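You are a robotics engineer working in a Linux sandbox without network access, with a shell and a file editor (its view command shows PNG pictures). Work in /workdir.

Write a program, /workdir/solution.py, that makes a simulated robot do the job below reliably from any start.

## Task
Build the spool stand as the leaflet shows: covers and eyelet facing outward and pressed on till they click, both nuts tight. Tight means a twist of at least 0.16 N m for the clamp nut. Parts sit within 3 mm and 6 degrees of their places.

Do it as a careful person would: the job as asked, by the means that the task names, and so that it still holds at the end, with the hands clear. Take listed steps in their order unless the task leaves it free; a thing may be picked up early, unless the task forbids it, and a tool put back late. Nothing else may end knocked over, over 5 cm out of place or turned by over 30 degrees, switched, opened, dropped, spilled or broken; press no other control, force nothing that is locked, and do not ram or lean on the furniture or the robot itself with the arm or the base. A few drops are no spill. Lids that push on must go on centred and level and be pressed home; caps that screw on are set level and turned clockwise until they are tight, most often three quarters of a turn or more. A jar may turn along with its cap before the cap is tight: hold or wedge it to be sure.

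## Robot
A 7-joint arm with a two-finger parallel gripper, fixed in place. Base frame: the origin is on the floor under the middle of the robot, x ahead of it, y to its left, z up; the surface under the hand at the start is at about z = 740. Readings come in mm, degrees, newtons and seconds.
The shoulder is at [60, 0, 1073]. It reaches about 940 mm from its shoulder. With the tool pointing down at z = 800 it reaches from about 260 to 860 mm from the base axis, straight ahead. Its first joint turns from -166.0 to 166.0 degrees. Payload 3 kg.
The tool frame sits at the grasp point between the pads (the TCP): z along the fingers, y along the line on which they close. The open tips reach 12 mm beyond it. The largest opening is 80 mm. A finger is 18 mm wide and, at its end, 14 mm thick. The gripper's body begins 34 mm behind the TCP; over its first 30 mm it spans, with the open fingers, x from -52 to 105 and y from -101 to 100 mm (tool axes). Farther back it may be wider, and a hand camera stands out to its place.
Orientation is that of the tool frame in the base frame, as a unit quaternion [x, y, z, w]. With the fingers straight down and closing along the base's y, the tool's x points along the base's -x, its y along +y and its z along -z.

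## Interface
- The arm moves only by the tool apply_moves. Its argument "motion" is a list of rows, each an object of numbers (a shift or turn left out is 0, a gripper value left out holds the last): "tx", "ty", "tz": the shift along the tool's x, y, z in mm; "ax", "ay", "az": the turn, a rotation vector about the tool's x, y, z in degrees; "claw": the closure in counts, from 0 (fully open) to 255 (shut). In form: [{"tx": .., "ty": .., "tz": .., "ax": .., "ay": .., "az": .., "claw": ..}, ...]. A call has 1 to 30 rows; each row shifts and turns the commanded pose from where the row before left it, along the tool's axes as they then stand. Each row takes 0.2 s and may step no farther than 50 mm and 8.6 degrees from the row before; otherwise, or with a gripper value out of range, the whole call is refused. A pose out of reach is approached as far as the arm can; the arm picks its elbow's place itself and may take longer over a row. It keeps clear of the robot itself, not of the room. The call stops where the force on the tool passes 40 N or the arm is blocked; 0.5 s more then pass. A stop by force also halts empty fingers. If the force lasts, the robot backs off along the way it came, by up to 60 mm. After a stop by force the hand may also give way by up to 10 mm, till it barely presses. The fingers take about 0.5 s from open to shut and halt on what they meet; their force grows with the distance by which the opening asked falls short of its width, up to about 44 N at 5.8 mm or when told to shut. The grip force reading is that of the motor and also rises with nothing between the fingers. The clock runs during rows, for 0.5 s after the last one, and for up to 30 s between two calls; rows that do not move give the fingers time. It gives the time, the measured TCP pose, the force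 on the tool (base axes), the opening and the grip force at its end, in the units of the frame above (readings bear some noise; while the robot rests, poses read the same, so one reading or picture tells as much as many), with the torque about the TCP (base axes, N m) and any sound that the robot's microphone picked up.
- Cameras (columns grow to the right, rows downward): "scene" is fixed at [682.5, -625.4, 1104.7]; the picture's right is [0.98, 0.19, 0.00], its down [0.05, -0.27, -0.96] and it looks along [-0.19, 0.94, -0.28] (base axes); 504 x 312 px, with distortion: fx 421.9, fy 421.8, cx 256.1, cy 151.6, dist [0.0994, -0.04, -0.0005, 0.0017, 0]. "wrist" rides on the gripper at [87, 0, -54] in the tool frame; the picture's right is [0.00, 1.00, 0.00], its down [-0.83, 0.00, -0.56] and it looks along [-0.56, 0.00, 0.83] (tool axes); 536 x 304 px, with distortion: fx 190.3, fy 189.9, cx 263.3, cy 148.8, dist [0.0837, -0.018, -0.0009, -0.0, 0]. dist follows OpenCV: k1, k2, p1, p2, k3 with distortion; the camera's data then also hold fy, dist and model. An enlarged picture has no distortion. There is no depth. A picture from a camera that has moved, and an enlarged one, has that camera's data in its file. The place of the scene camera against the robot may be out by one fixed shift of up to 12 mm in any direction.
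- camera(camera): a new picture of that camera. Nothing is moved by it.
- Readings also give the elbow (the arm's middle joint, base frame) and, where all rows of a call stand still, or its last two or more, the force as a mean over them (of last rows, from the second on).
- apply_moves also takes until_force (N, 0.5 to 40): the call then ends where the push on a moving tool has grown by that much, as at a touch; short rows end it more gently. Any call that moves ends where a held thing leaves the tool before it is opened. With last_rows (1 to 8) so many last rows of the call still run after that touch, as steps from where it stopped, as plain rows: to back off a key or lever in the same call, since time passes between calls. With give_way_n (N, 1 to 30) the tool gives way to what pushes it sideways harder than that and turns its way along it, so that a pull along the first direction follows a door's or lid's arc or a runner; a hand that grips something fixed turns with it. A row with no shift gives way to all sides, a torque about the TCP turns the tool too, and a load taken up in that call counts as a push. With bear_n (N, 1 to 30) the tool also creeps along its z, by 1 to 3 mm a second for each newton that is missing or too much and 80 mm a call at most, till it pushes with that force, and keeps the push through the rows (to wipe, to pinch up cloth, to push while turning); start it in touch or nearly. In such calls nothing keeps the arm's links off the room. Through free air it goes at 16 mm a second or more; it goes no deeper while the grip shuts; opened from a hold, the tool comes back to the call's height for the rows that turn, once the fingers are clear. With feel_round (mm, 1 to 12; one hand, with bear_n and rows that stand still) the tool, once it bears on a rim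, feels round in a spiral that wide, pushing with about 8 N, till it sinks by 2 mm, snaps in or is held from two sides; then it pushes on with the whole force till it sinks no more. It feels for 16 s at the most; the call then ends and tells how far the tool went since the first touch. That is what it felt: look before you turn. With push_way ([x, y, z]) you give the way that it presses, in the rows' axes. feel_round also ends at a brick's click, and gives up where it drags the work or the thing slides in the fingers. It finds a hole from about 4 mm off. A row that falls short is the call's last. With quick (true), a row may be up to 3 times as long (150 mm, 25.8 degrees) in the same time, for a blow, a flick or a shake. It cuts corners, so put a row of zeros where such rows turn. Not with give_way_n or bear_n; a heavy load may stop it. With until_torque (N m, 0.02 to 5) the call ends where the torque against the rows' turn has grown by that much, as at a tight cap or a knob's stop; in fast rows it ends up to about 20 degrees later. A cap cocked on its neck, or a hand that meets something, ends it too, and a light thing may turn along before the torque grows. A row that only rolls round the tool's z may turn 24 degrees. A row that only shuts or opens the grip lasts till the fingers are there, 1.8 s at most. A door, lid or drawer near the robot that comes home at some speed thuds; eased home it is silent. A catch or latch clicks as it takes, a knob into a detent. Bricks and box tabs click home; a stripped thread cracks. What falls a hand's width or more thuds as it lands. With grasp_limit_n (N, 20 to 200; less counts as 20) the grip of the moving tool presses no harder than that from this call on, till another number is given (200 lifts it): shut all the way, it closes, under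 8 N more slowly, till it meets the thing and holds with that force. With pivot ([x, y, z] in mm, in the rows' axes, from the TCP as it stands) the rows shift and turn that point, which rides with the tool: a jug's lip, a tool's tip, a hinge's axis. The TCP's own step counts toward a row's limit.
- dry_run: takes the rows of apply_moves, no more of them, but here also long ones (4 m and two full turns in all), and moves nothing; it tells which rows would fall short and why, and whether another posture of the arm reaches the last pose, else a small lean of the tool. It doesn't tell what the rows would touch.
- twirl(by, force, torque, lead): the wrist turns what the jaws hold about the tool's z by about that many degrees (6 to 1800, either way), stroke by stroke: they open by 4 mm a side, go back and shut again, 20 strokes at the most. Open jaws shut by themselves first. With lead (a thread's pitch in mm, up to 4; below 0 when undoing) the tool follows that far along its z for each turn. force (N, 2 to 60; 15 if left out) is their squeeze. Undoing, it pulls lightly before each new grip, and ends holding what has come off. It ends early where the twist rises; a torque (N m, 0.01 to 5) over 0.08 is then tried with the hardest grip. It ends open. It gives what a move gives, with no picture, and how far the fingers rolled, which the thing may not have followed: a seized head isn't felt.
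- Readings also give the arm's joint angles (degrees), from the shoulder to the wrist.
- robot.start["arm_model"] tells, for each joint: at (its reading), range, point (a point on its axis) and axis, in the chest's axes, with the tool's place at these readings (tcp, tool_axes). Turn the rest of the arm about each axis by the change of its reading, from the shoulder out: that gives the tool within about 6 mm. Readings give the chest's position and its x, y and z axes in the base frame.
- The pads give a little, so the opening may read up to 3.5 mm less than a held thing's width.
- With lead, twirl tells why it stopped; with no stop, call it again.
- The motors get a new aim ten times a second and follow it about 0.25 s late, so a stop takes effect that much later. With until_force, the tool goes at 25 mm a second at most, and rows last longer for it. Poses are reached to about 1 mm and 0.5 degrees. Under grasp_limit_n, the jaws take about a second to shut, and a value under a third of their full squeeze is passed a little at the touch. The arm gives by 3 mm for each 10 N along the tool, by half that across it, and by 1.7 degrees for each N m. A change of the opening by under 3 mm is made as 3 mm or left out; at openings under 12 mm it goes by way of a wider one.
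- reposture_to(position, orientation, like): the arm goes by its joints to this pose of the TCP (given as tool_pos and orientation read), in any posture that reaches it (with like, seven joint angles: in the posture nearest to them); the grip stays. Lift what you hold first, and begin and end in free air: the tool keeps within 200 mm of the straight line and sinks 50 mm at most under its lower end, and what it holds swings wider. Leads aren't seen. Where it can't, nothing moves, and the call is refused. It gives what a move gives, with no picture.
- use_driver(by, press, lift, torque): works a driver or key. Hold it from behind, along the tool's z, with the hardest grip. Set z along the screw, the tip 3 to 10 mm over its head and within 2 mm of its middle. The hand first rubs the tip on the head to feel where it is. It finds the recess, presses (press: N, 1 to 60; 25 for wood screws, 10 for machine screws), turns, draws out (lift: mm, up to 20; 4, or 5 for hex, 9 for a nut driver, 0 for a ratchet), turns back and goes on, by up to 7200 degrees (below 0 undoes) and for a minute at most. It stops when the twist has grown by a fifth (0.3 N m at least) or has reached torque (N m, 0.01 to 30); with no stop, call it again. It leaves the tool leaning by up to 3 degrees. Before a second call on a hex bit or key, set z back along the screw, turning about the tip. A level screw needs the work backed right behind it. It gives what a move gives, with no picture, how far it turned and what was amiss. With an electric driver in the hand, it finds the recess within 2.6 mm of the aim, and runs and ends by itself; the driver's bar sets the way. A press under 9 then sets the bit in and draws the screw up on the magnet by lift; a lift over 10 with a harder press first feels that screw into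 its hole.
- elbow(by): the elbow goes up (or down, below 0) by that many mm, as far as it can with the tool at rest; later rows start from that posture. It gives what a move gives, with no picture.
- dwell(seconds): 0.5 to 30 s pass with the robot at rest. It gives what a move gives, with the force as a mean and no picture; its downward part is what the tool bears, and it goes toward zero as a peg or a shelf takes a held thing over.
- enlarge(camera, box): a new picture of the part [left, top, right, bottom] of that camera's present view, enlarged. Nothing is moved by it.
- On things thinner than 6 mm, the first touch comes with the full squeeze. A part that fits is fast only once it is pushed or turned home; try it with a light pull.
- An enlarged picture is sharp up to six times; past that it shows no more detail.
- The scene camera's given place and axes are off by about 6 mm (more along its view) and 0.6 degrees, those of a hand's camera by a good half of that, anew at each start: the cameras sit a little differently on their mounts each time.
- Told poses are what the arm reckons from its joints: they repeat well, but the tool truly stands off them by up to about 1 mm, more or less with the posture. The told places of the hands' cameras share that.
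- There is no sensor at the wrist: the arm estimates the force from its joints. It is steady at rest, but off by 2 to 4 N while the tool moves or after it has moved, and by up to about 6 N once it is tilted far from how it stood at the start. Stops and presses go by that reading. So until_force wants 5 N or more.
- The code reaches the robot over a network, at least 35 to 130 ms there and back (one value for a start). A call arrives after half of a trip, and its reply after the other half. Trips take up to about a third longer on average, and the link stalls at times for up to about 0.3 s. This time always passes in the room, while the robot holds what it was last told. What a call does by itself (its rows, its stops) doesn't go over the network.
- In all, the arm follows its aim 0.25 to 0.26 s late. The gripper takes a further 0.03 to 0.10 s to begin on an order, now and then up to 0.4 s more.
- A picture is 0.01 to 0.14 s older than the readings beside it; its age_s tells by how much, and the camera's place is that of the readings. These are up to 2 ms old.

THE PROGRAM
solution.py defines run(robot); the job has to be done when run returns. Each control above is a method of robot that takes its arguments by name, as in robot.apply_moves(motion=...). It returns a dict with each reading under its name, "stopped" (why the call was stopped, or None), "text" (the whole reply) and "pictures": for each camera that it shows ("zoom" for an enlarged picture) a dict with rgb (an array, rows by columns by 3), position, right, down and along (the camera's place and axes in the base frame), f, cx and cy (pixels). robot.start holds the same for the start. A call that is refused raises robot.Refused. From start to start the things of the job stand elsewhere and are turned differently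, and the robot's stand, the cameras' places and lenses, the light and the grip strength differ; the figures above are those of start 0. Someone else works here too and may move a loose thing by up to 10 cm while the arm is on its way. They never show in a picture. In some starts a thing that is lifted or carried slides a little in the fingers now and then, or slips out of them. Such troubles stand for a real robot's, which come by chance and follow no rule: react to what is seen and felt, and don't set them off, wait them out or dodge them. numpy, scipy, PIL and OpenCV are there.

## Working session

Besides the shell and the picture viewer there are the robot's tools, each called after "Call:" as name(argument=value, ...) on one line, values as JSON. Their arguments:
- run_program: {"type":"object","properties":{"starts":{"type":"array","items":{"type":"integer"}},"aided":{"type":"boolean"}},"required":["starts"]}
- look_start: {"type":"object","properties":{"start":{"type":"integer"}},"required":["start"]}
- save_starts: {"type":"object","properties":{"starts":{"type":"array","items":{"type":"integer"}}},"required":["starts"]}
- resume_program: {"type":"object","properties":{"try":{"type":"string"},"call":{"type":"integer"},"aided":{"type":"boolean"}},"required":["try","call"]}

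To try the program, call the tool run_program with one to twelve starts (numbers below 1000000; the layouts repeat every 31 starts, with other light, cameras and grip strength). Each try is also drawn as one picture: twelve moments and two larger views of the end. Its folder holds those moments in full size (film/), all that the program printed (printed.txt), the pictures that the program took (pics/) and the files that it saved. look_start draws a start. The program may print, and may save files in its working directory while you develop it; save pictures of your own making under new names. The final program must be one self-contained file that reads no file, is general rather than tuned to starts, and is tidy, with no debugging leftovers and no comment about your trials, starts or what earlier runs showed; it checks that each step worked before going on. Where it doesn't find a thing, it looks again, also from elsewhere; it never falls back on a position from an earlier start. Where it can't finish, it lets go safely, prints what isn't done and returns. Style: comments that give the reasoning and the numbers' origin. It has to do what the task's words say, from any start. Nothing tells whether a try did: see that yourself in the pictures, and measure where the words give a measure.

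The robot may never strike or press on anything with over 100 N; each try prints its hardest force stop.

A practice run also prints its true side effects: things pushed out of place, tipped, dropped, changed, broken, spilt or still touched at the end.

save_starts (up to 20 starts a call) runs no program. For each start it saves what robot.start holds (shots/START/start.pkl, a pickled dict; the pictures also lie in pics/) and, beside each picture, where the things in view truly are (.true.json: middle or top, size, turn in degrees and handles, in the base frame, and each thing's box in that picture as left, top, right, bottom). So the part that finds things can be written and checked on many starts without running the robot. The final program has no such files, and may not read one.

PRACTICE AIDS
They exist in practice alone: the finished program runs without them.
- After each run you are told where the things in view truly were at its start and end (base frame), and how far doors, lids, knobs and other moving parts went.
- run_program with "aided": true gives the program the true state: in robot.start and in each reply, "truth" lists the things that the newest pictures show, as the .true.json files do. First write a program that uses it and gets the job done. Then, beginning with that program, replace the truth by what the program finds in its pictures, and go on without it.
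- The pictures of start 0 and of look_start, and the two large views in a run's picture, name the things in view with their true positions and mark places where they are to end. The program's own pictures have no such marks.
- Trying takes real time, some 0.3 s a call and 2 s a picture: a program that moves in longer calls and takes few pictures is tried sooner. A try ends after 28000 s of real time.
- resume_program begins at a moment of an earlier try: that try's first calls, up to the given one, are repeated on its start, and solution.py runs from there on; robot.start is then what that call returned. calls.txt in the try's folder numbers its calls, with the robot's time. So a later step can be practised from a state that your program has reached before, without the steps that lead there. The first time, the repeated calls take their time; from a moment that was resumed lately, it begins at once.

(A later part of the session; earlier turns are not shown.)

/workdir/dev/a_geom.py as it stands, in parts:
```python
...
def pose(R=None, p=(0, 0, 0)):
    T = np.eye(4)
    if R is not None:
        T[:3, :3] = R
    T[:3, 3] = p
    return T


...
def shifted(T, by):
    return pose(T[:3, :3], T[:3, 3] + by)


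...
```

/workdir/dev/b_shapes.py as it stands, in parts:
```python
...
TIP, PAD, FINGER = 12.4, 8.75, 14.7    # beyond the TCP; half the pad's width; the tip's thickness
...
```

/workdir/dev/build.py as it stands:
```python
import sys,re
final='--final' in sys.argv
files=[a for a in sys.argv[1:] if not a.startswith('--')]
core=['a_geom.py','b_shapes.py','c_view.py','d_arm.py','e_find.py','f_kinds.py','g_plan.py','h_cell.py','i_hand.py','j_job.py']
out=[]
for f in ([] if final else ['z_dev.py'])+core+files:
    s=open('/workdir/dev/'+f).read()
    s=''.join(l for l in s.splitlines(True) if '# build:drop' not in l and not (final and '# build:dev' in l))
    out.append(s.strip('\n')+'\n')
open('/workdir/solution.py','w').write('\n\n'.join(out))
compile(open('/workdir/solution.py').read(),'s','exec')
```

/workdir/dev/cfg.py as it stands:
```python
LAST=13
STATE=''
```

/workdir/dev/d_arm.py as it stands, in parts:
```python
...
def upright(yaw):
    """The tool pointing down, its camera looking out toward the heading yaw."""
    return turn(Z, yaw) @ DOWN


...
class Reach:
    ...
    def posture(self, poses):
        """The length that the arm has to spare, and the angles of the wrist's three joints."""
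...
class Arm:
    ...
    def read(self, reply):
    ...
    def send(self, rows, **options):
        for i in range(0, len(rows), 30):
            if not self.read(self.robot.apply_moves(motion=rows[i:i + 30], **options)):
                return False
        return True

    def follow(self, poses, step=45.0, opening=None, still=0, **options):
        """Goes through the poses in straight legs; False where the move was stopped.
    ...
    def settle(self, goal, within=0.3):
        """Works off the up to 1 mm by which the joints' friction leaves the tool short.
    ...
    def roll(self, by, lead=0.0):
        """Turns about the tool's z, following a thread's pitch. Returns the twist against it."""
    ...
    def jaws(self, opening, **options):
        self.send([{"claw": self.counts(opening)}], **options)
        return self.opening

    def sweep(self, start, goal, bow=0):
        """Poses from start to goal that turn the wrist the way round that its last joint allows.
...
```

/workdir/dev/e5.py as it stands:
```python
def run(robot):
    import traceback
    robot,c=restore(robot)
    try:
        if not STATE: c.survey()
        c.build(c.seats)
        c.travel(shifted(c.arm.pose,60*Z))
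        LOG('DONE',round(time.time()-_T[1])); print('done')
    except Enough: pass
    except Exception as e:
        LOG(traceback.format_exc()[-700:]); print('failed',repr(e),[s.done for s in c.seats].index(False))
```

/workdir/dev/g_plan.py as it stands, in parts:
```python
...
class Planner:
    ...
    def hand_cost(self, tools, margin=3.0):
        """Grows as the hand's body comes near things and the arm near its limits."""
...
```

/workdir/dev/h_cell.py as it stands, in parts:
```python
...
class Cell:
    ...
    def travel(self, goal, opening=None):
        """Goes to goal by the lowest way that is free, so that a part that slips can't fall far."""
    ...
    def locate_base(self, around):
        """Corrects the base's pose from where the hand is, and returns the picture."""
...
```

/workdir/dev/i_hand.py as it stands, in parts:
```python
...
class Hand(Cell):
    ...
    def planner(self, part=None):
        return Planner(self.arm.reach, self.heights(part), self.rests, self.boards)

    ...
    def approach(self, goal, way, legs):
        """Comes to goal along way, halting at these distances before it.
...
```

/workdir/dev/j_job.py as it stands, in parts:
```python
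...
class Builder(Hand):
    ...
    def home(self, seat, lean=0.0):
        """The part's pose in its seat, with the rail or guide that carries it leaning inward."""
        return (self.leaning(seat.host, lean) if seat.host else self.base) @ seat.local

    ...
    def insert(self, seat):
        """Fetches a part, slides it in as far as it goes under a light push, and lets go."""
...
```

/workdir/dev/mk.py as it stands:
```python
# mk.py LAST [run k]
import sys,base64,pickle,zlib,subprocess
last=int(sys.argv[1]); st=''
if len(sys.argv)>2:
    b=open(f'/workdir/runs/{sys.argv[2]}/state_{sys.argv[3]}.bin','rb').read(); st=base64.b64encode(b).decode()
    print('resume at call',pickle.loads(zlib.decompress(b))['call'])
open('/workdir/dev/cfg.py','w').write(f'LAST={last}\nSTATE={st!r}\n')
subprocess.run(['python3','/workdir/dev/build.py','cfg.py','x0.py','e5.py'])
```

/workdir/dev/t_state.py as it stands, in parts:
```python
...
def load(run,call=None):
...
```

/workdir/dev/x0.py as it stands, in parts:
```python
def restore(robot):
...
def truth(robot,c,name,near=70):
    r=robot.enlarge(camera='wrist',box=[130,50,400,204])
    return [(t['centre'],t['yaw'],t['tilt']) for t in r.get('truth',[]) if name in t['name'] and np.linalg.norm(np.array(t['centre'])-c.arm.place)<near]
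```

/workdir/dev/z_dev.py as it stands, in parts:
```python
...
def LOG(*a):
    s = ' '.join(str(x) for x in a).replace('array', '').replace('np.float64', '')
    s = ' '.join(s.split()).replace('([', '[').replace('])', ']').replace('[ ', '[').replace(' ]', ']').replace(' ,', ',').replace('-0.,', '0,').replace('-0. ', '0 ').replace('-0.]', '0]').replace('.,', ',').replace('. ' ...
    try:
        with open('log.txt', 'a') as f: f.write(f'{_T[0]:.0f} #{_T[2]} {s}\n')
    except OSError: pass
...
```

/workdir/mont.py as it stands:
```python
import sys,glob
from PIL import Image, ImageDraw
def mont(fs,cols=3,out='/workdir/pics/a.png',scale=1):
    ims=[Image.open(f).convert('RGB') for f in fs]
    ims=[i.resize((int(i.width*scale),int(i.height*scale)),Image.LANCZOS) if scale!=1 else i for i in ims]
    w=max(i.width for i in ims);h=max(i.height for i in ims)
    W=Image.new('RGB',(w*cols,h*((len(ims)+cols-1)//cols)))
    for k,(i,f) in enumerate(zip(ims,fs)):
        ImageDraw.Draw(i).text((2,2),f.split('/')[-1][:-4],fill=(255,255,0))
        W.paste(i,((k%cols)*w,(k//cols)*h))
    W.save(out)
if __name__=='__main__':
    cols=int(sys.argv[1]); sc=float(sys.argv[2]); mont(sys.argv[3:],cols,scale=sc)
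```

View /workdir/pics/a.png

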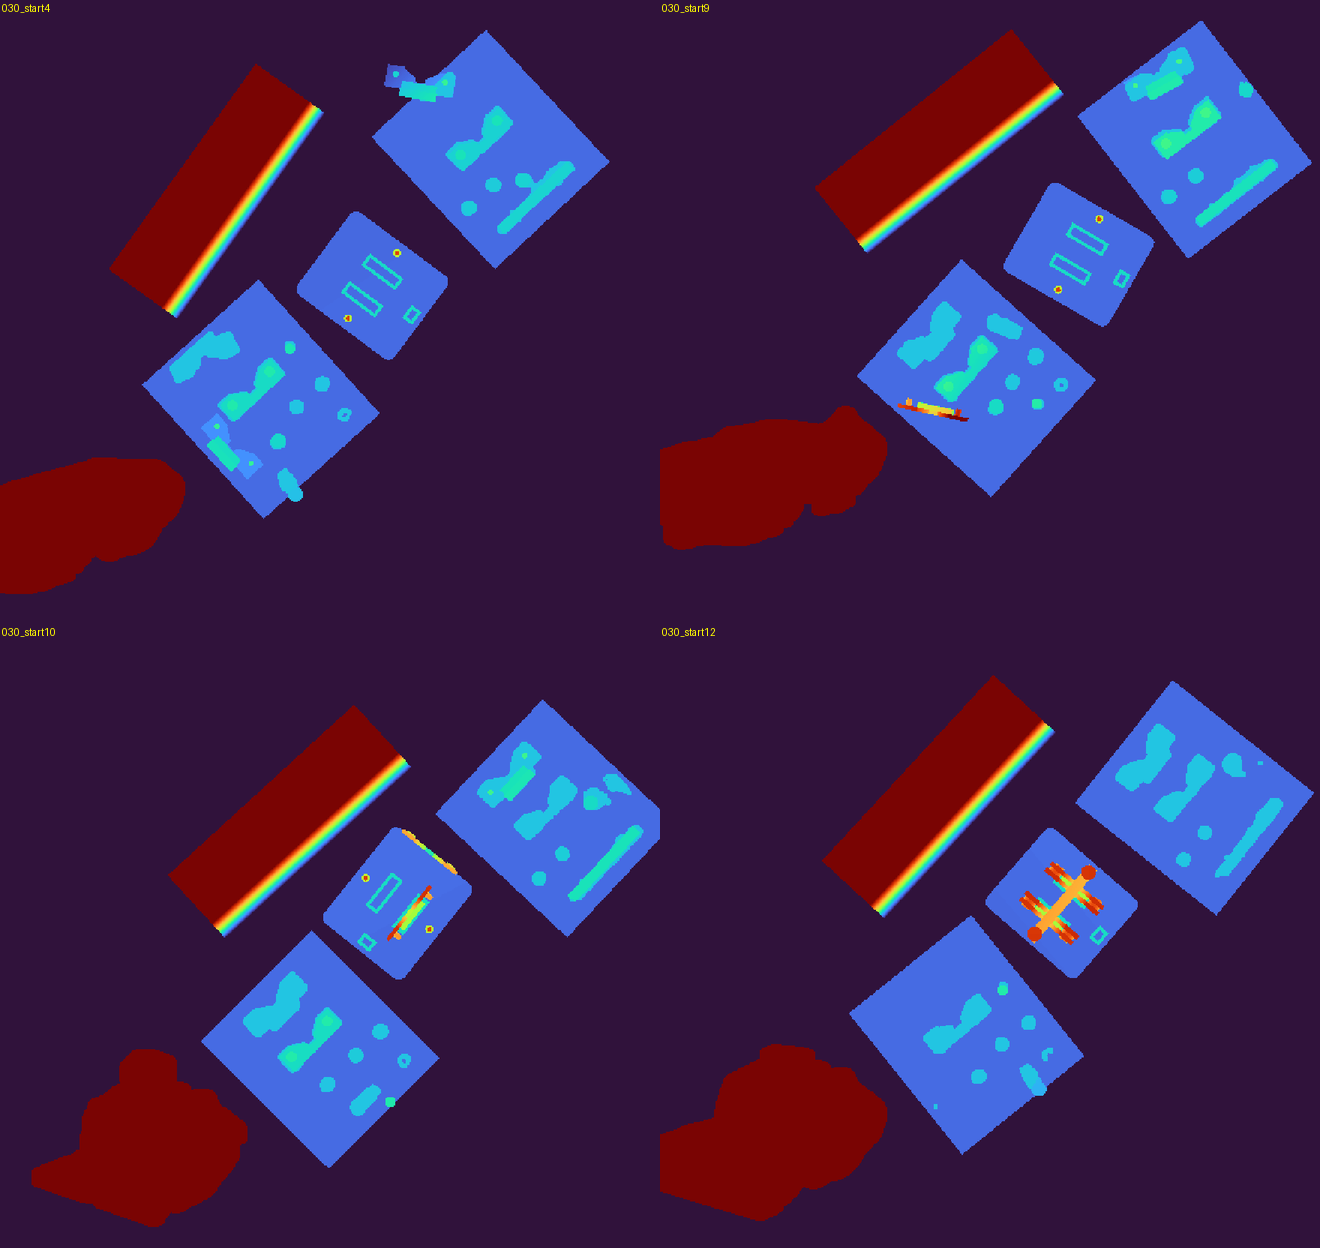

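```bash
cd /workdir/runs; for k in 1 2 3 4 5 6 7 8 9 10 11 12; do echo "== $k $(grep -c wiggle 030_start$k/log.txt) wiggles"; grep -E 'locate [a-z]+ 22|gone|base again|no longer' 030_start$k/log.txt | cut -c1-110 | head -8; done; echo; grep seed 030_start10/log.txt | cut -c1-120 | grep -E 'cover|nut'; cd ../dev; python3 - <<'E'
from t_state import *
for k in range(1,13):
    c=load(f'030_start{k}',min(int(f.split('_')[-1][:-4]) for f in glob.glob(f'/workdir/runs/030_start{k}/state_*.bin')))
    r=c.arm.reach
    print(k,r.shoulder.round(),round(r.upper+r.fore+np.hypot(r.length,r.offset)),len(c.parts),[round(np.linalg.norm(p.middle-r.shoulder)) for p in c.parts if p.kind.name=='rail'])
E
```

```text
== 1 3 wiggles
261 #223 gone cover
908 #705 spot no longer suits
1040 #801 gone eyelet
== 2 0 wiggles
79 #50 locate rail 22 0.43 [-5.1 1.7 -2.7] [414.7 711.7 757.2] [0.01 0.05 1]
203 #136 locate rail 22 0.74 [6.7 -7.2 -1.4] [849 349.4 755.7] [0 0 1]
346 #237 spot no longer suits
389 #263 spot no longer suits
397 #265 spot no longer suits
== 3 15 wiggles
999 #738 locate bar 22 0.77 [22.6 -22 -0.9] [604.2 59.4 758.8] [0.02 0.04 1]
== 4 0 wiggles
== 5 1 wiggles
228 #175 gone nut
245 #203 gone cover
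270 #227 gone bearing
277 #235 gone bearing
312 #260 locate rail 22 0.61 [2.5 13.3 -1.3] [479.4 738.2 752.9] [0.07 0 1]
338 #275 locate rail 22 0.2 [-11.7 -6 -1.2] [467.3 732 751.8] [-0.02 -0.16 0.99]
== 6 7 wiggles
== 7 4 wiggles
360 #232 locate bearing 22 0.03 [-1.2 0.6 -0.2] [717.4 -28.1 758.5] [0 1 0]
414 #307 spot no longer suits
== 8 1 wiggles
== 9 0 wiggles
== 10 5 wiggles
== 11 7 wiggles
362 #254 locate bearing 22 0.53 [5 0.7 -0.3] [704.7 36.7 758.5] [0 1 0]
528 #417 spot no longer suits
615 #489 locate bearing 22 0.26 [-1.1 -0.2 -0.7] [704.9 36.3 758.5] [0 1 0]
653 #555 locate bearing 22 0.6 [-1.1 -0.4 -0.8] [704.9 36.2 758.4] [0 1 0]
2666 #2020 locate eyelet 22 0.67 [-0.9 -0.6 -0.1] [275.6 592.2 756] [0 0 1]
== 12 4 wiggles
1207 #862 locate nut 22 0.11 [22.1 -5.6 0.2] [829.5 40.4 753.2] [0 0 1]

39 #26 seed cover [346 481] 0.74 ([345.1 481.2 758.8] [0 0 1])
39 #27 seed cover [648 283] 0.8 ([660.5 282.6 766.8] [0 1 0])
39 #28 seed nut [273 453] 1.0 ([273.4 452.8 750.3] [0 0 1])
39 #29 seed nut [313 329] 0.53 ([311.2 326.3 747.9] [0 0 1])
54 #42 seed nut [742 14] 0.98 ([741.3 14.6 753.5] [0 0 1])
1 [  60.   -0. 1073.] 944 12 [765, 820]
2 [  60.    0. 1073.] 944 13 [855, 916]
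3 [  60.   -0. 1073.] 944 13 [873, 874]
4 [  60.   -0. 1073.] 944 13 [831, 947]
5 [  60.   -0. 1073.] 944 13 [897, 894]
6 [  60.    0. 1073.] 944 13 [828, 930]
7 [  60.    0. 1073.] 944 13 [822, 862]
8 [  60.   -0. 1073.] 944 13 [792, 760]
9 [  60.   -0. 1073.] 944 13 [755, 920]
10 [  60.   -0. 1073.] 944 13 [709, 803]
11 [  60.    0. 1073.] 944 13 [850, 824]
12 [  60.    0. 1073.] 944 13 [822, 836]
```

```bash
cd /workdir/runs; show(){ awk -v a=$2 -v b=$3 '{c=substr($2,2)+0} c>=a && c<=b' 030_start$1/log.txt | grep -v ' seed ' | sed 's/the force on the tool changed by as much.*/FORCE/' | cut -c1-${4:-170}; }; echo == 8; show 8 540 730 | head -70;
```

```text
== 8
742 #541 inspect 0.87 0.89 0.1 [([0.6 0.3 0.4] [0 -0.2 0.1]) ([0.8 0.3 0.3] [0.1 -0.1 0.2])]
753 #549 put [0.2 -0.48 -0.21] [0.1 0.1 0.1] [60 58.4 -2.8 73.3 38 73.4 -137.6]
758 #552 plan cover 0.9 w 48.4 tcp [-32.8 27 2.5] z [0 -1 0] cam -0.0 to None
762 #555 locate cover 5 0.88 [-0.6 -0.8 -0.1] [320.4 586.8 765.6] [0 1 0]
768 #561 grip -0.7 44.4 [-0.07 0.42 0.1] [0.1 0.3 -0.3] [-1.8 -1.4 -0.3] [82.9 39.4 -17.3 111.8 20.6 31.4 -124.8]
772 #564 ! stopped in row 4: the held thing left the tool; the commanded pose is now the measured one [-1.0 -1.7 -0.9]
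772 #564 SETBACK stopped in row 4: the held thing left the tool; the commanded pose is now the measured one
772 #565 STEP 6 cover 893
780 #568 base 0.86 [-0.06 -0.12 0.05] [0.04 0.03 -0.09] 740.27
780 #568 host 0.81 [0 -0.06 -0.04] [1.6 0.1 -0.1]
780 #569 confirm bearing 0.97 [-0.1 -0.3 0.3] [0.6 -0.1 0]
780 #570 confirm bearing 0.96 [-0.2 -0.2 0.3] [0.5 0 0]
785 #577 plan cover 0.8 w 48.4 tcp [-32.8 27 2.5] z [0 -1 0] cam 0.0 to None
791 #580 locate cover 5 0.75 [-0.1 -0.4 0.5] [328.9 577.2 766] [0 1 0]
798 #586 grip -0.7 45.2 [-0.33 -0.7 -0.18] [-0.3 -0.4 -0.3] [-0.1 -2.1 0.3] [104 58.4 -45 94.5 51.6 49.7 49.4]
802 #590 inspect 0.67 0.67 0.0 [([0.1 -0.4 -0.2] [0 -0.2 0.1]) ([0.2 -0.4 -0.2] [0 -0.2 0.1])]
802 #591 base 0.74 [0.05 0.22 -0.27] [0.06 -0.03 0.09] 740.0
802 #591 host 0.76 [-0.09 -0.12 -0.27] [2.1 -0.1 -0.1]
812 #600 before [8.13 0.39 -0.04] [0.04 0.04 0.29] [95.6 47.7 -54.1 122.6 63.6 44.6 51.3]
817 #605 gap fit 1.0
817 #605 left 5.93 4.4 lean 5.4 gap 7.8
824 #609 gap fit 0.99
824 #609 left 5.28 1.9 lean 7.0 gap 7.9
830 #613 gap fit 0.56
830 #613 left 3.06 2.1 lean 1.9 gap 2.7
835 #620 gap fit 0.52
835 #620 eased [-1.8 1.1] [-2.5 2.7 2.5]
846 #626 base 0.56 [-0.31 -0.35 0.43] [-0.05 0.05 0.1] 740.43
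846 #626 host 0.98 [0.38 -0.06 -0.27] [2.3 -0.1 0]
851 #629 squeeze 25.5 25.5 0.2 [-1.1 -1 -0.4] 0
852 #630 squeeze 22.0 21.5 0.1 [-1.2 -1.1 -0.4] 0
853 #631 squeeze 18.5 18.5 0.7 [-1.1 -1.2 -0.1] 0
854 #632 squeeze 0 12.9 45.1 [0.9 -2.6 1] 0
859 #635 SETBACK the cover has fallen off
860 #636 STEP 6 cover 1000
864 #639 base 0.9 [-0.21 0.82 -0.29] [-0.08 -0.1 -0.22] 740.14
864 #639 host 0.87 [0.1 0 0.03] [2.1 0.1 -0.1]
864 #640 confirm bearing 0.72 [-0.2 -0.1 0.1] [0.1 0 0]
864 #641 confirm bearing 0.39 [0.1 0.1 -0.2] [0.8 0 0]
864 #641 SETBACK the bearing has left its seat
865 #642 STEP 3 bearing 1005
868 #651 plan bearing 15.2 w 21.8 tcp [0 4 15] z [0 -0.74 -0.67] cam 0.74 to ([676 -33 748] [0 0 1])
881 #654 locate bearing 5 0.96 [0.9 0 3.5] [407.9 307.5 753.8] [0 0 1]
886 #659 SETBACK stopped in row 2: FORCE
889 #661 STEP 3 bearing 1030
889 #661 plan bearing 7.3 w 21.8 tcp [0 4.5 14.5] z [0 -0.81 -0.59] cam 0.81 to ([464 506 759] [0 1 0])
893 #664 locate bearing 5 0.99 [0.5 0 0] [408.4 307.6 753.8] [0 0 1]
898 #669 SETBACK stopped in row 2: FORCE
900 #671 STEP 3 bearing 1041
900 #671 plan bearing 8.1 w 21.8 tcp [0 5 14.5] z [0 -0.84 -0.54] cam 0.84 to ([464 506 759] [0 1 0])
905 #674 locate bearing 5 0.97 [0 -0.1 -0.2] [408.4 307.5 753.6] [0 0 1]
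910 #679 SETBACK stopped in row 2: FORCE
912 #681 STEP 3 bearing 1052
912 #681 plan bearing 9.3 w 21.8 tcp [0 4.5 14.5] z [0 -0.81 -0.59] cam 0.81 to ([464 506 759] [0 1 0])
917 #684 locate bearing 5 0.98 [-0.1 0 0] [408.3 307.4 753.6] [0 0 1]
922 #689 SETBACK stopped in row 2: FORCE
924 #691 STEP 3 bearing 1065
924 #691 plan bearing 10.1 w 21.8 tcp [0 5 14.5] z [0 -0.84 -0.54] cam 0.84 to ([464 506 759] [0 1 0])
929 #694 locate bearing 5 0.99 [0.1 0 -0.3] [408.4 307.5 753.3] [0 0 1]
934 #699 SETBACK stopped in row 2: FORCE
936 #701 STEP 3 bearing 1078
936 #701 plan bearing 11.4 w 21.8 tcp [0 4.5 14.5] z [0 -0.81 -0.59] cam 0.81 to ([464 506 759] [0 1 0])
942 #704 locate bearing 5 0.97 [-0.5 0.1 -0.1] [407.9 307.6 753.2] [0 0 1]
947 #709 SETBACK stopped in row 2: FORCE
949 #711 STEP 3 bearing 1093
949 #711 plan bearing 12.3 w 21.8 tcp [0 5 14.5] z [0 -0.84 -0.54] cam 0.84 to ([464 506 759] [0 1 0])
956 #714 locate bearing 5 0.98 [0.1 -0.1 -0.2] [408 307.5 753.1] [0 0 1]
961 #719 SETBACK stopped in row 2: FORCE
963 #721 STEP 3 bearing 1109
963 #721 plan bearing 13.4 w 21.8 tcp [0 4.5 14.5] z [0 -0.81 -0.59] cam 0.81 to ([464 506 759] [0 1 0])
```

```bash
cd /workdir/runs; cat > /workdir/dev/tr.py <<'E'
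import ast,sys
run,kind,a,b=sys.argv[1],sys.argv[2],int(sys.argv[3]),int(sys.argv[4]); last=None
for l in open(f'/workdir/runs/{run}/truth.txt'):
    c,L=l.split(' ',1)
    if a<=int(c)<=b:
        r=[t[1:] for t in ast.literal_eval(L) if t[0] in kind.split(',')]
        key=[tuple(x//2 for x in t) for t in r]
        if key!=last: print(c,' '.join(str(list(t)).replace(',','') for t in r))
        last=key
E
python3 /workdir/dev/tr.py 030_start8 cover,bearing 500 700 | cut -c1-220
```

```text
510 [422 294 781 -148 92] [459 243 783 50 87] [489 344 781 -148 92] [526 295 782 -143 86] [301 515 760 -49 0] [674 128 760 -43 0]
515 [422 294 781 -148 92] [461 242 783 50 87] [489 344 781 -148 92] [527 294 782 -143 89] [301 515 760 -49 0] [674 128 760 -43 0]
521 [422 294 781 -148 92] [459 243 782 -52 91] [489 344 781 -148 92] [527 292 782 -144 91] [301 515 760 -49 0] [674 128 760 -43 0]
541 [422 294 781 -148 92] [459 243 782 -52 91] [489 344 781 -148 92] [527 292 782 -144 91] [321 588 794 86 90] [674 128 760 -43 0]
555 [422 294 781 -148 92] [459 243 782 -52 91] [489 344 781 -148 92] [527 292 782 -144 91] [320 587 766 86 90] [674 128 760 -43 0]
568 [422 294 781 -148 92] [459 243 782 -52 91] [489 344 781 -148 92] [527 292 782 -144 91] [331 577 766 78 90] [674 128 760 -43 0]
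590 [422 294 781 -148 92] [459 243 782 -52 91] [489 344 781 -148 92] [527 292 782 -144 91] [447 330 821 36 90] [674 128 760 -43 0]
591 [422 294 781 -148 92] [459 243 782 -52 91] [489 344 781 -148 92] [527 292 782 -144 91] [448 329 821 36 90] [674 128 760 -43 0]
605 [424 291 783 -133 84] [460 242 782 -54 92] [492 340 783 -133 84] [527 292 782 -144 92] [450 326 780 37 92] [674 128 760 -43 0]
609 [424 290 783 -131 82] [460 242 781 -53 92] [492 340 783 -131 82] [527 292 781 -144 92] [451 325 780 36 93] [674 128 760 -43 0]
613 [426 288 785 -123 78] [460 242 781 -54 92] [493 338 785 -123 78] [527 292 781 -144 92] [452 324 779 36 92] [674 128 760 -43 0]
620 [425 288 785 -124 78] [460 242 781 -54 92] [493 338 785 -124 78] [528 292 781 -144 92] [452 324 779 36 92] [674 128 760 -43 0]
626 [418 299 781 -148 92] [460 242 781 -54 92] [485 348 781 -148 92] [528 292 781 -144 92] [440 344 752 36 0] [674 128 760 -43 0]
639 [408 308 758 154 169] [459 243 781 -53 92] [482 359 758 152 169] [527 293 781 -144 92] [439 345 752 36 0] [674 128 760 -43 0]
664 [408 308 758 154 169] [459 243 781 -53 92] [482 359 758 152 169] [527 293 781 -144 92] [440 345 752 36 0] [674 128 760 -43 0]
674 [408 308 758 154 169] [459 243 781 -55 92] [482 359 758 152 169] [527 293 781 -144 92] [440 345 752 36 0] [674 128 760 -43 0]
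684 [408 308 758 154 169] [459 243 781 -54 92] [482 359 758 152 169] [527 293 781 -144 92] [440 345 752 36 0] [674 128 760 -43 0]
```

```bash
cd /workdir/runs/030_start8; python3 /workdir/mont.py 2 0.8 ov0590_inspect.jpg ov0591_host.jpg ov0605_gap.jpg ov0613_gap.jpg; grep -E '#6(0[0-9]|1[0-3]) ' trace.txt; cd ..; grep -hE ' (left|eased)' 030_start{1,3,6,8,11,12}/log.txt | grep lean | awk '{print $4,$5,$7,$9}' | tr '\n' ';'
```

```text
814 #602    . 8.4 [0.  0.  0.2] 1.8 [-0.  -0.   0.2]
816 #603    . 8.1 [-0.1 -0.   0. ] 2.6 [0.3 0.2 0.3]
817 #604    . 7.4 [ 0.1  0.1 -0.1] 4.4 [-0.3 -0.3  0.9]
824 #608    . 6.8 [ 0.2  0.2 -0.6] 1.9 [-0.5 -0.5  1.1]
830 #612    . 4.6 [ 0.1  0.1 -0.3] 2.1 [-0.4 -0.4  1.6]
1.13 4.4 4.1 2.0;1.55 4.5 3.9 2.0;0.26 4.4 6.0 1.9;1.02 4.8 3.6 1.5;1.12 3.8 3.5 2.2;0.51 5.7 2.3 1.0;-0.92 2.4 6.6 1.2;-0.54 1.3 6.7 2.0;1.46 4.1 6.1 2.9;-0.01 5.0 3.6 0.4;0.08 6.3 3.6 0.4;0.5 5.5 3.7 1.3;1.03 6.0 2.6 1.1;1.15 3.7 2.1 1.2;-0.66 1.5 4.3 0.6;1.18 5.5 3.5 1.9;0.83 5.0 3.6 1.6;1.48 4.3 3.9 1.7;1.01 4.0 3.9 1.4;0.75 6.5 3.3 1.8;0.49 3.6 2.6 1.2;-0.43 0.7 6.0 1.6;0.81 4.3 3.6 1.1;1.08 5.3 3.7 1.5;1.04 4.6 3.6 1.6;0.81 3.6 3.7 1.5;5.93 4.4 5.4 7.8;5.28 1.9 7.0 7.9;3.06 2.1 1.9 2.7;0.66 3.9 3.7 1.0;0.02 4.6 4.0 1.0;1.42 4.1 3.5 2.2;2.52 4.2 3.5 2.6;0.52 5.6 3.7 0.9;1.41 4.6 2.6 1.6;-0.13 2.1 3.9 1.1;1.01 3.9 3.3 1.1;0.65 5.1 3.5 1.1;1.69 6.0 3.7 2.1;10.0 3.6 4.6 10.7;8.65 1.1 -1.9 6.7;7.36 1.6 2.5 7.1;6.35 1.4 8.2 9.3;1.81 4.3 3.5 2.0;0.98 5.0 2.4 1.6;1.28 4.7 2.2 1.4;
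```

View /workdir/pics/a.png

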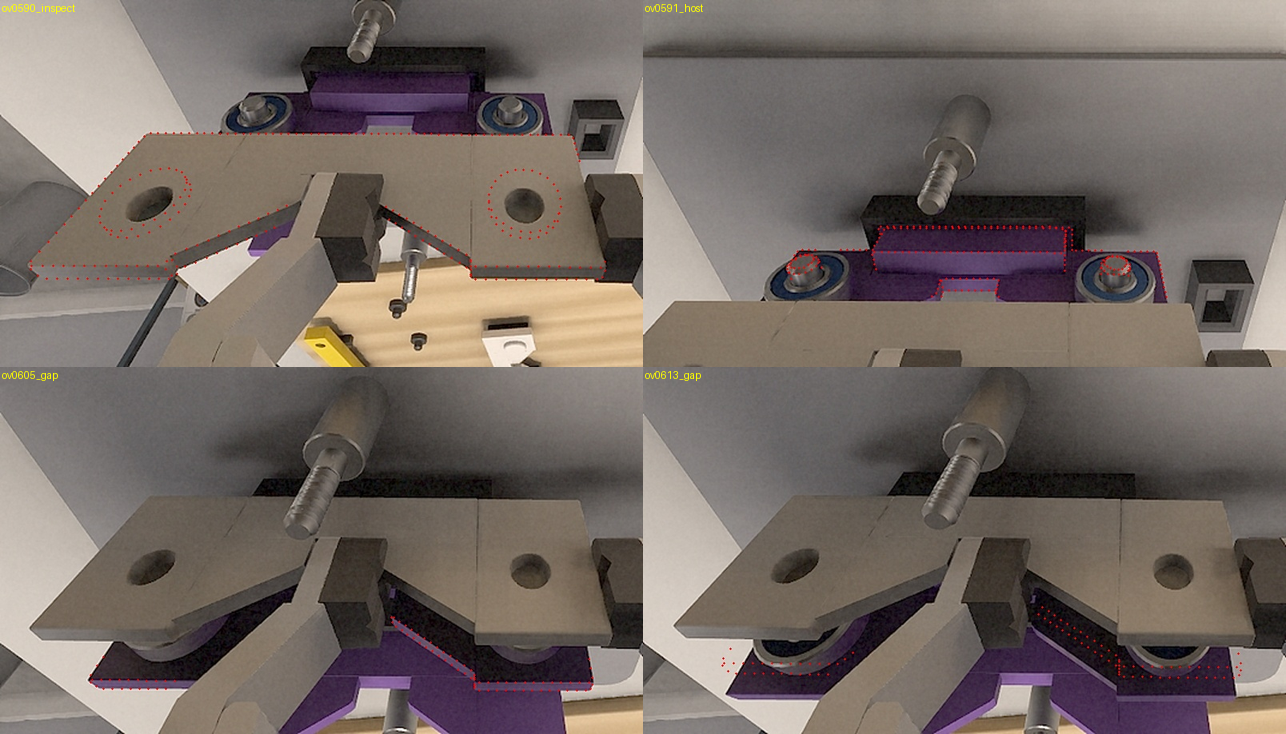

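```bash
cd /workdir/runs; cat > /workdir/dev/show.sh <<'E'
#!/bin/bash
awk -v a=$2 -v b=$3 '{c=substr($2,2)+0} c>=a && c<=b' /workdir/runs/$1/log.txt | grep -v ' seed ' | sed 's/stopped in row \([0-9]*\): the force on the tool changed by as much.*/FORCE row \1/' | cut -d' ' -f2- | cut -c1-${4:-150}
E
chmod +x /workdir/dev/show.sh; S=/workdir/dev/show.sh; echo == 6; $S 030_start6 1000 1160 120; echo == 11;  $S 030_start11 905 1130 120
```

```text
== 6
#1004 base 0.72 [0 0.15 0.53] [0.02 0.04 0.05] 740.58
#1011 stroke 260 0.04 [] [0.09 0.01 0.16 0.11] [-3.5 -2.1 1.5] [677.6 443.9 799] [58.7 66.6 -37.7 64.9 40.2 60.9 49.3]
#1024 stroke 260 0.06 [] [-0.02 0.06 -0.09 0.05] [-5.6 -2.7 0.5] [677.6 444 799.6] [58.4 66.3 -37 64.9 39 60.6 50]
#1037 stroke 260 0.05 [] [0 0.09 -0.01 -0.01] [-3.6 -4 0.7] [677.4 444.2 799.3] [57.9 65.8 -36 65.2 38 60 50.2]
#1045 stroke 260 0.01 [] [-0.04 0.01 0.08 -0.02] [0.7 0 -0.2] [677.4 444.1 798.6] [57.3 65.4 -34.7 65.3 36.9 59.6 50.2]
#1053 stroke 260 0.03 [] [0.03 0.03 0.09 0.07] [1.3 -2.3 -2.4] [677.6 444 798.8] [57.4 65.4 -34.9 65.5 37.1 59.5 50.3]
#1063 stroke 260 0.03 [] [-0.01 0.04 0.08 -0.01] [-2.7 -3.4 -0.3] [677.2 444.3 799.3] [57.4 65.4 -35 65.5 37.3 59.5 50.5
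#1076 stroke 260 0.03 [] [0.01 0.07 0.01 0.05] [-4.4 -4.1 -0.2] [677.5 444.5 799.1] [57.4 65.5 -35.1 65.3 37.3 59.7 50.8
#1085 stroke 260 0.03 [] [-0.01 0.12 0.01 0.08] [-2.7 -1.9 0.8] [677.4 444.3 799.9] [56.7 64.8 -33.6 65.7 36.1 59 50.7]
#1097 stroke 292 0.03 [0.19 0.07 0.07 0.15 0.19] [0.08 0.05 -0.11 0.11] [0.1 0.7 -1.6] [677.4 444.8 799] [57.9 65.9 -36 
#1111 stroke 273 0.03 [0.27 0.1 0.15 0.22 0.15] [-0.11 0.11 0 0.16] [0.3 -0.5 -1.4] [677.5 444.5 799.5] [57.8 65.8 -35.9
#1124 stroke 292 0.04 [0.23 0.36 0.14 -0.01 0.28] [0.16 0.04 0.12 0.06] [1.6 -0.2 -0.6] [677.9 444.1 799.5] [58.2 66.2 -
#1126 SETBACK the nut doesn't come tight
#1128 STEP 10 nut 1911
#1130 base 0.73 [-0.16 0.86 -0.01] [0 0 -0.09] 740.57
#1139 stroke 182 0.04 [0.31 0.2 0.12 0.2 0.19] [0.05] [0.6 -0.7 -0.1] [678.8 445 799.6] [49.6 61.7 -21.6 65.9 23 56.3 -2
#1151 stroke 260 0.03 [] [0.08 0 -0.03 0.1] [1.2 -2.5 -0.8] [678 444.6 798.9] [56.2 64.6 -32.7 65.6 34.7 58.6 51.1]
== 11
#910 before [0.08 0.59 -22.74] [-0.07 -0.34 0] [-2 56 51 98.4 -53.4 53 108.8]
#931 left 0.34 5.4
#938 base 0.87 [0.31 -0.36 0.06] [-0.05 -0.06 -0.06] 740.1
#939 confirm bar 0.82 [-0.4 0.5 3.2] [-0.2 0.9 0]
#939 SETBACK the bar is 3 mm off its seat
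#940 STEP 8 bar 1306
#942 base 0.88 [-0.15 0.14 -0.06] [0 0.01 -0.01] 740.04
#943 confirm bar 0.82 [-0.4 0.6 3.2] [0.2 0.9 0]
#943 SETBACK the bar is 3 mm off its seat
#944 STEP 8 bar 1309
#946 base 0.85 [-0.08 0.18 -0.05] [0.01 0 0.02] 739.99
#947 confirm bar 0.79 [-0.4 0.6 3.3] [-0.1 0.8 -0.1]
#947 SETBACK the bar is 3 mm off its seat
#948 STEP 8 bar 1311
#950 base 0.86 [0.06 0 0] [0.01 0 0.01] 739.98
#951 confirm bar 0.79 [-0.3 0.5 2.3] [-0.2 0.8 -0.1]
#952 STEP 9 nut 1314
#952 plan nut 0.2 w 23.5 tcp [0 0 16.4] z [0 0 -1] cam 0.0 to None
#955 locate nut 5 0.9 [0.1 -0.4 0.2] [376.3 519 754.2] [0 0 1]
#961 grip -0.6 39.4 [-0.1 -0.21 0.32] [-0.1 0.3 0] [1.1 0.1 1.2] [8.3 59.5 53.3 107.5 -64.2 49.8 95.8]
#965 inspect 0.99 0.99 0.0 [([0 0 0.1] [0 0.4 0]) ([-0.3 0 0.3] [0 0.1 0])]
#966 base 0.78 [-0.97 -0.24 0.31] [-0.01 0.13 -0.37] 740.29
#971 before [0.12 -0.18 -15.3] [0.37 0.11 0.08] [-11.5 64.4 59.9 93.9 -62.6 60.9 15.9]
#978 wiggle 12.9 4.2
#983 left 5.4 5.4
#990 base 0.83 [0.71 -0.17 0.23] [0.06 -0.09 0.22] 740.52
#999 stroke 260 0.04 [] [-0.18 0.01 -0.04 -0.12] [-4.9 -2 0.1] [602.3 395.9 798.8] [-7.5 61.4 53.5 93.6 -57.6 56.6 96.6]
#1010 stroke 260 -0.04 [] [0 -0.03 -0.06 0.04] [-3 -2.7 0.8] [602.4 395.6 799] [-7.3 61.4 53.4 93.4 -57.4 56.8 96.9]
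#1023 stroke 260 -0.04 [] [-0.12 -0.03 -0.13 0.07] [-6.7 -2.2 0.6] [602.1 396.1 798.7] [-7.6 61.6 53.7 93.5 -57.8 56.9 9
#1032 stroke 260 -0.06 [] [-0.11 -0.06 -0.09 -0.12] [-1.3 -1 0.7] [602.1 395.8 799] [-7.9 61.9 54.2 93.6 -58.5 57.1 96.9
#1041 stroke 260 -0.06 [] [-0.04 -0.06 -0.04 -0.08] [-2.8 -1 -0.1] [602.3 396.1 799] [-8.1 62.3 54.6 93.4 -58.8 57.5 97]
#1051 stroke 260 -0.06 [] [-0.13 -0.14 -0.06 -0.13] [-2.8 -3.1 0.5] [602.3 395.6 799.1] [-8 62.1 54.4 93.5 -58.8 57.2 97
#1061 stroke 260 -0.06 [] [-0.09 -0.06 -0.16 -0.14] [-2.8 -1.1 0.3] [602.3 396 798.8] [-8.1 62.2 54.5 93.6 -58.8 57.2 97
#1071 stroke 260 -0.08 [] [-0.11 -0.03 -0.1 0.01] [-1.1 -1.5 1.3] [602.4 395.8 799.2] [-8.5 62.9 55.4 93.3 -59.7 58.2 97
#1085 stroke 292 -0.06 [0.11 0.24 0.16 -0.09 0.01] [0.01 -0.06 0.07 0.05] [0.6 3.3 -0.2] [603 396.1 798.9] [7.3 49.4 32.
#1097 stroke 292 -0.06 [0.13 0.25 0.03 -0.12 0.11] [0.05 -0.05 0.06 0.03] [1.1 2 0.5] [603.1 395.9 798.5] [12 47.3 27.1 
#1111 stroke 260 -0.06 [] [-0.08 0.05 0.02 -0.02] [1.5 -1.1 0.7] [603.2 395.2 798.4] [8 49 32 95.8 -34.3 45.3 86.1]
#1113 SETBACK the nut doesn't come tight
#1115 STEP 9 nut 1630
#1117 base 0.82 [-0.01 0.49 0] [0.01 0.01 -0.02] 740.52
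#1128 stroke 260 0.04 [] [-0.16 -0.01 0.05 -0.04] [-0.2 1.8 0.9] [603.1 395.3 798.5] [8.5 48.8 31.4 95.9 -34 45 86]
```

```bash
cd /workdir/runs; for k in 1 3 6 11 12; do echo "== $k grip $(grep -m1 ' grip ' 030_start$k/log.txt | awk '{print $5}')"; grep -E 'stroke|STEP (9|10|11) |SETBACK the nut' 030_start$k/log.txt | sed -E 's/.*stroke [0-9]+ ([-0-9.]+) (\[[^]]*\]) (\[[^]]*\]).*/\1 \2 \3/; s/.*(STEP [0-9]+).*/\1/; s/.*SETBACK.*/SB/' | python3 -c "
import sys,re,numpy as np
o=[]
for l in sys.stdin:
    m=re.findall(r'\[([^]]*)\]',l)
    if not m: o.append('|'+l.strip()); continue
    t=[float(x) for x in m[0].split()]; i=[float(x) for x in m[1].split()]
    o.append(f'{100*np.mean(i):.0f}'+(f'/{100*np.mean(t):.0f}' if t else ''))
print(' '.join(o))"; done; python3 /workdir/dev/tr.py 030_start11 bar 900 2101 | head -8;  python3 /workdir/dev/tr.py 030_start11 nut 980 2101 | cut -c1-100| head -20
```

```text
== 1 grip 37.0
|STEP 9 2 0 2 4 -1 -0 -3/3 5 -1/15 -1/20 |STEP 10 4 7 -0 1 3 3 1 0 3 0/26 |STEP 11 |STEP 11
== 3 grip 30.0
|STEP 9 -12 -10 -6 -9 -4 -5 -7 -7 -9 -4/15 |STEP 10 2 -8 -9 -2 -8 -6/-0 -5 0 0/14 |STEP 11
== 6 grip 28.2
|STEP 9 0 -1 -6 0 -2 1 2 6 7/17 |STEP 10 9 0 2 1 6 2 4 5 3/13 4/18 10/20 |SB |STEP 10 5/20 4 3 -6 -2/20 |STEP 11
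== 11 grip 39.9
|STEP 9 -8 -1 -5 -10 -6 -12 -11 -6 2/9 2/8 -1 |SB |STEP 9 -4 -4 -4 -2 -4 -10 -1 -0 -5 -2/11 1 |SB |STEP 9 4 1 2 -1 4 9 3 8 8 6 6 |SB |STEP 9 9 0 10 9/11 2 2 7 1/13 -6 -3 -12 |SB |STEP 9 -2 -15 -17/9 |STEP 10 -9 -11 -12 -11 -15 -18 -14 -20 -18/-3 -15 -10 |SB |STEP 10 0 -2/0 -2/4 3 -1 11 -2/17 3 -1 -2/18 8 |SB |STEP 10 10 5 4 2 -9 -8 -8 -6 -8/20 |STEP 11
== 12 grip 34.0
|STEP 9 -4 -7 -4 -2 2 -6 -10 -3 -3/12 |STEP 10 -2 -3 -0 -6 -1 -8 6 0 -3/15 -12/21 |STEP 11 |STEP 11 |STEP 11 |STEP 11 |STEP 11 |STEP 11 |STEP 11 |STEP 11
900 [550 439 844 -37 1]
938 [550 438 778 -37 0]
990 [550 437 778 -38 0]
1117 [550 438 778 -38 0]
1244 [550 437 778 -38 0]
1491 [550 437 778 -39 0]
990 [603 395 795 -84 0] [755 144 754 164 0]
1117 [603 396 789 -107 0] [755 144 754 164 0]
1244 [603 395 789 -117 0] [755 144 754 164 0]
1367 [603 394 789 -126 0] [755 144 754 164 0]
1491 [603 394 789 -133 0] [755 144 754 164 0]
1534 [603 394 789 -135 0] [755 144 754 164 0]
1549 [603 394 789 -135 0] [495 477 848 -144 1]
1550 [603 394 789 -135 0] [496 476 848 -144 1]
1577 [603 394 789 -135 0] [496 478 795 -144 0]
1713 [603 393 789 -134 0] [497 478 789 -167 0]
1849 [603 393 789 -135 0] [497 479 789 -179 0]
1948 [603 393 789 -135 0] [498 479 789 176 0]
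```

```bash
cd /workdir/dev; grep -E 'STEP (8|9|10) ' ../runs/030_start6/log.txt; cat > x4.py <<'E'
def run(robot):
    import traceback
    robot,c=restore(robot); arm=c.arm
    def tr():
        r=robot.enlarge(camera='wrist',box=[130,50,400,204])
        return [({k:v for k,v in t.items() if k in('centre','yaw')}) for t in r.get('truth',[]) if 'nut' in t['name'] and np.linalg.norm(np.array(t['centre'])-c.arm.place)<40]
    try:
        seat=c.seats[9]; c.insert(seat)
        place = c.home(seat)[:3, 3] + (TIP + 4.5) * Z
        tools = np.array([pose(upright(-yaw), place) for yaw in range(0, 360, 5)])
        rolls = arm.reach.posture(tools)[3]
        tools = tools[np.argsort(rolls)]
        free = ndimage.label(np.isfinite(c.planner(seat.part).hand_cost(tools, 1)))[0]
        arc = tools[free == np.bincount(free, minlength=2)[1:].argmax() + 1][1:-1]
        LOG('arc',len(arc)*5)
        k=len(arc)//2-9
        c.travel(shifted(arc[k], 25 * Z), 30); c.locate_base(place)
        start = pose(arc[k][:3, :3], c.home(seat)[:3, 3] + (TIP + 4.5) * Z)
        c.approach(start, -Z, (8, 0))
        LOG('start',arm.joints,arm.place,tr())
        for thr in (0.06,0.1,0.14,0.18):
            arm.settle(start,0.5); arm.jaws(0); j=arm.joints[6]
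            ok=arm.send([{'az':10}]*9,until_torque=thr); d=arm.joints[6]-j
            LOG('free',thr,ok,round(d),arm.torque); arm.jaws(30); arm.roll(-d) if d>1 else 0
        for i in range(6):
            arm.settle(start,0.5)
            r=robot.twirl(by=720,force=15,torque=0.2,lead=1); arm.read(r)
            LOG('twirl',r['text'][:420].replace('\n',' | ') if i in(0,) else {k:v for k,v in r.items() if k not in ('text','truth','pictures','chest axes','chest position','elbow','orientation','arm_model')},tr())
            arm.jaws(31); arm.follow(arm.sweep(arm.pose,start))
        for thr in (0.14,0.18,0.22,0.26,0.3,0.35,0.4):
            arm.settle(start,0.5); arm.jaws(0); j=arm.joints[6]
            ok=arm.send([{'az':6}]*15,until_torque=thr); d=arm.joints[6]-j
            LOG('tight',thr,ok,round(d),arm.torque,tr()); arm.jaws(30); arm.roll(-d) if d>1 else 0
    except Exception as e:
        LOG(traceback.format_exc()[-700:]); print('failed',repr(e))
E
ls ../runs/030_start6/state_*
```

```text
1071 #760 STEP 8 bar 1176
1135 #810 STEP 9 nut 1237
1355 #964 STEP 10 nut 1549
1594 #1128 STEP 10 nut 1911
../runs/030_start6/state_1128.bin
../runs/030_start6/state_1187.bin
../runs/030_start6/state_1256.bin
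../runs/030_start6/state_140.bin
../runs/030_start6/state_255.bin
../runs/030_start6/state_326.bin
../runs/030_start6/state_396.bin
../runs/030_start6/state_46.bin
../runs/030_start6/state_467.bin
../runs/030_start6/state_539.bin
../runs/030_start6/state_649.bin
../runs/030_start6/state_760.bin
../runs/030_start6/state_810.bin
../runs/030_start6/state_964.bin
```

```bash
cd /workdir/dev; python3 mk.py 13 030_start6 810; python3 build.py cfg.py x0.py x4.py
```

```text
resume at call 810
```

Call:
resume_program(try="030_start6", call=810, aided=true)

```text
start 6: the program ran to its end; ended at 1494 s after 161 calls; force stops 0; side effects: none; picture: runs/031_start6/film.png
truly, at the start (base frame, mm): spool stand base middle [633.0, 393.0, 767.0], turned -131.0 degrees; roller rail middle [495.0, 629.0, 757.0], turned -44.0 degrees; roller bearing middle [458.0, 461.0, 755.0], turned -44.0 degrees; roller bearing middle [419.0, 499.0, 755.0], turned -44.0 degrees; roller rail middle [894.0, 263.0, 757.0], turned -48.0 degrees; roller bearing middle [725.0, 230.0, 755.0], turned -48.0 degrees; roller bearing middle [762.0, 189.0, 755.0], turned -48.0 degrees; clamp bar middle [740.0, 122.0, 758.0], turned -48.0 degrees; filament guide middle [342.0, 520.0, 753.0], turned -7.0 degrees; rail cover middle [442.0, 574.0, 760.0], turned -44.0 degrees; clamp nut middle [505.0, 508.0, 754.0], turned -92.0 degrees; rail cover middle [837.0, 211.0, 760.0], turned -48.0 degrees; clamp nut middle [833.0, 48.0, 754.0], turned -117.0 degrees; guide eyelet middle [399.0, 540.0, 756.0], turned 25.0 degrees; stand rail board middle [428.0, 559.0, 748.0], turned -44.0 degrees
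truly, at the end (base frame, mm): spool stand base middle [633.0, 394.0, 767.0], turned -131.0 degrees; roller rail middle [612.0, 370.0, 772.0], turned -41.0 degrees; roller bearing middle [580.0, 397.0, 782.0], turned -44.0 degrees; roller rail middle [654.0, 417.0, 772.0], turned 139.0 degrees; roller bearing middle [643.0, 342.0, 782.0], turned -132.0 degrees; roller bearing middle [686.0, 390.0, 782.0], turned -41.0 degrees; clamp bar middle [632.0, 394.0, 778.0], turned -132.0 degrees; rail cover middle [606.0, 364.0, 778.0], turned -41.0 degrees; clamp nut middle [588.0, 343.0, 789.0], turned -150.0 degrees; rail cover middle [659.0, 424.0, 778.0], turned 139.0 degrees; clamp nut middle [833.0, 48.0, 754.0], turned -117.0 degrees; stand rail board middle [428.0, 559.0, 748.0], turned -44.0 degrees; stand clamp board middle [822.0, 197.0, 748.0], turned -48.0 degrees; spool stand leaflet middle [836.0, 601.0, 873.0], turned -39.0 degrees
```

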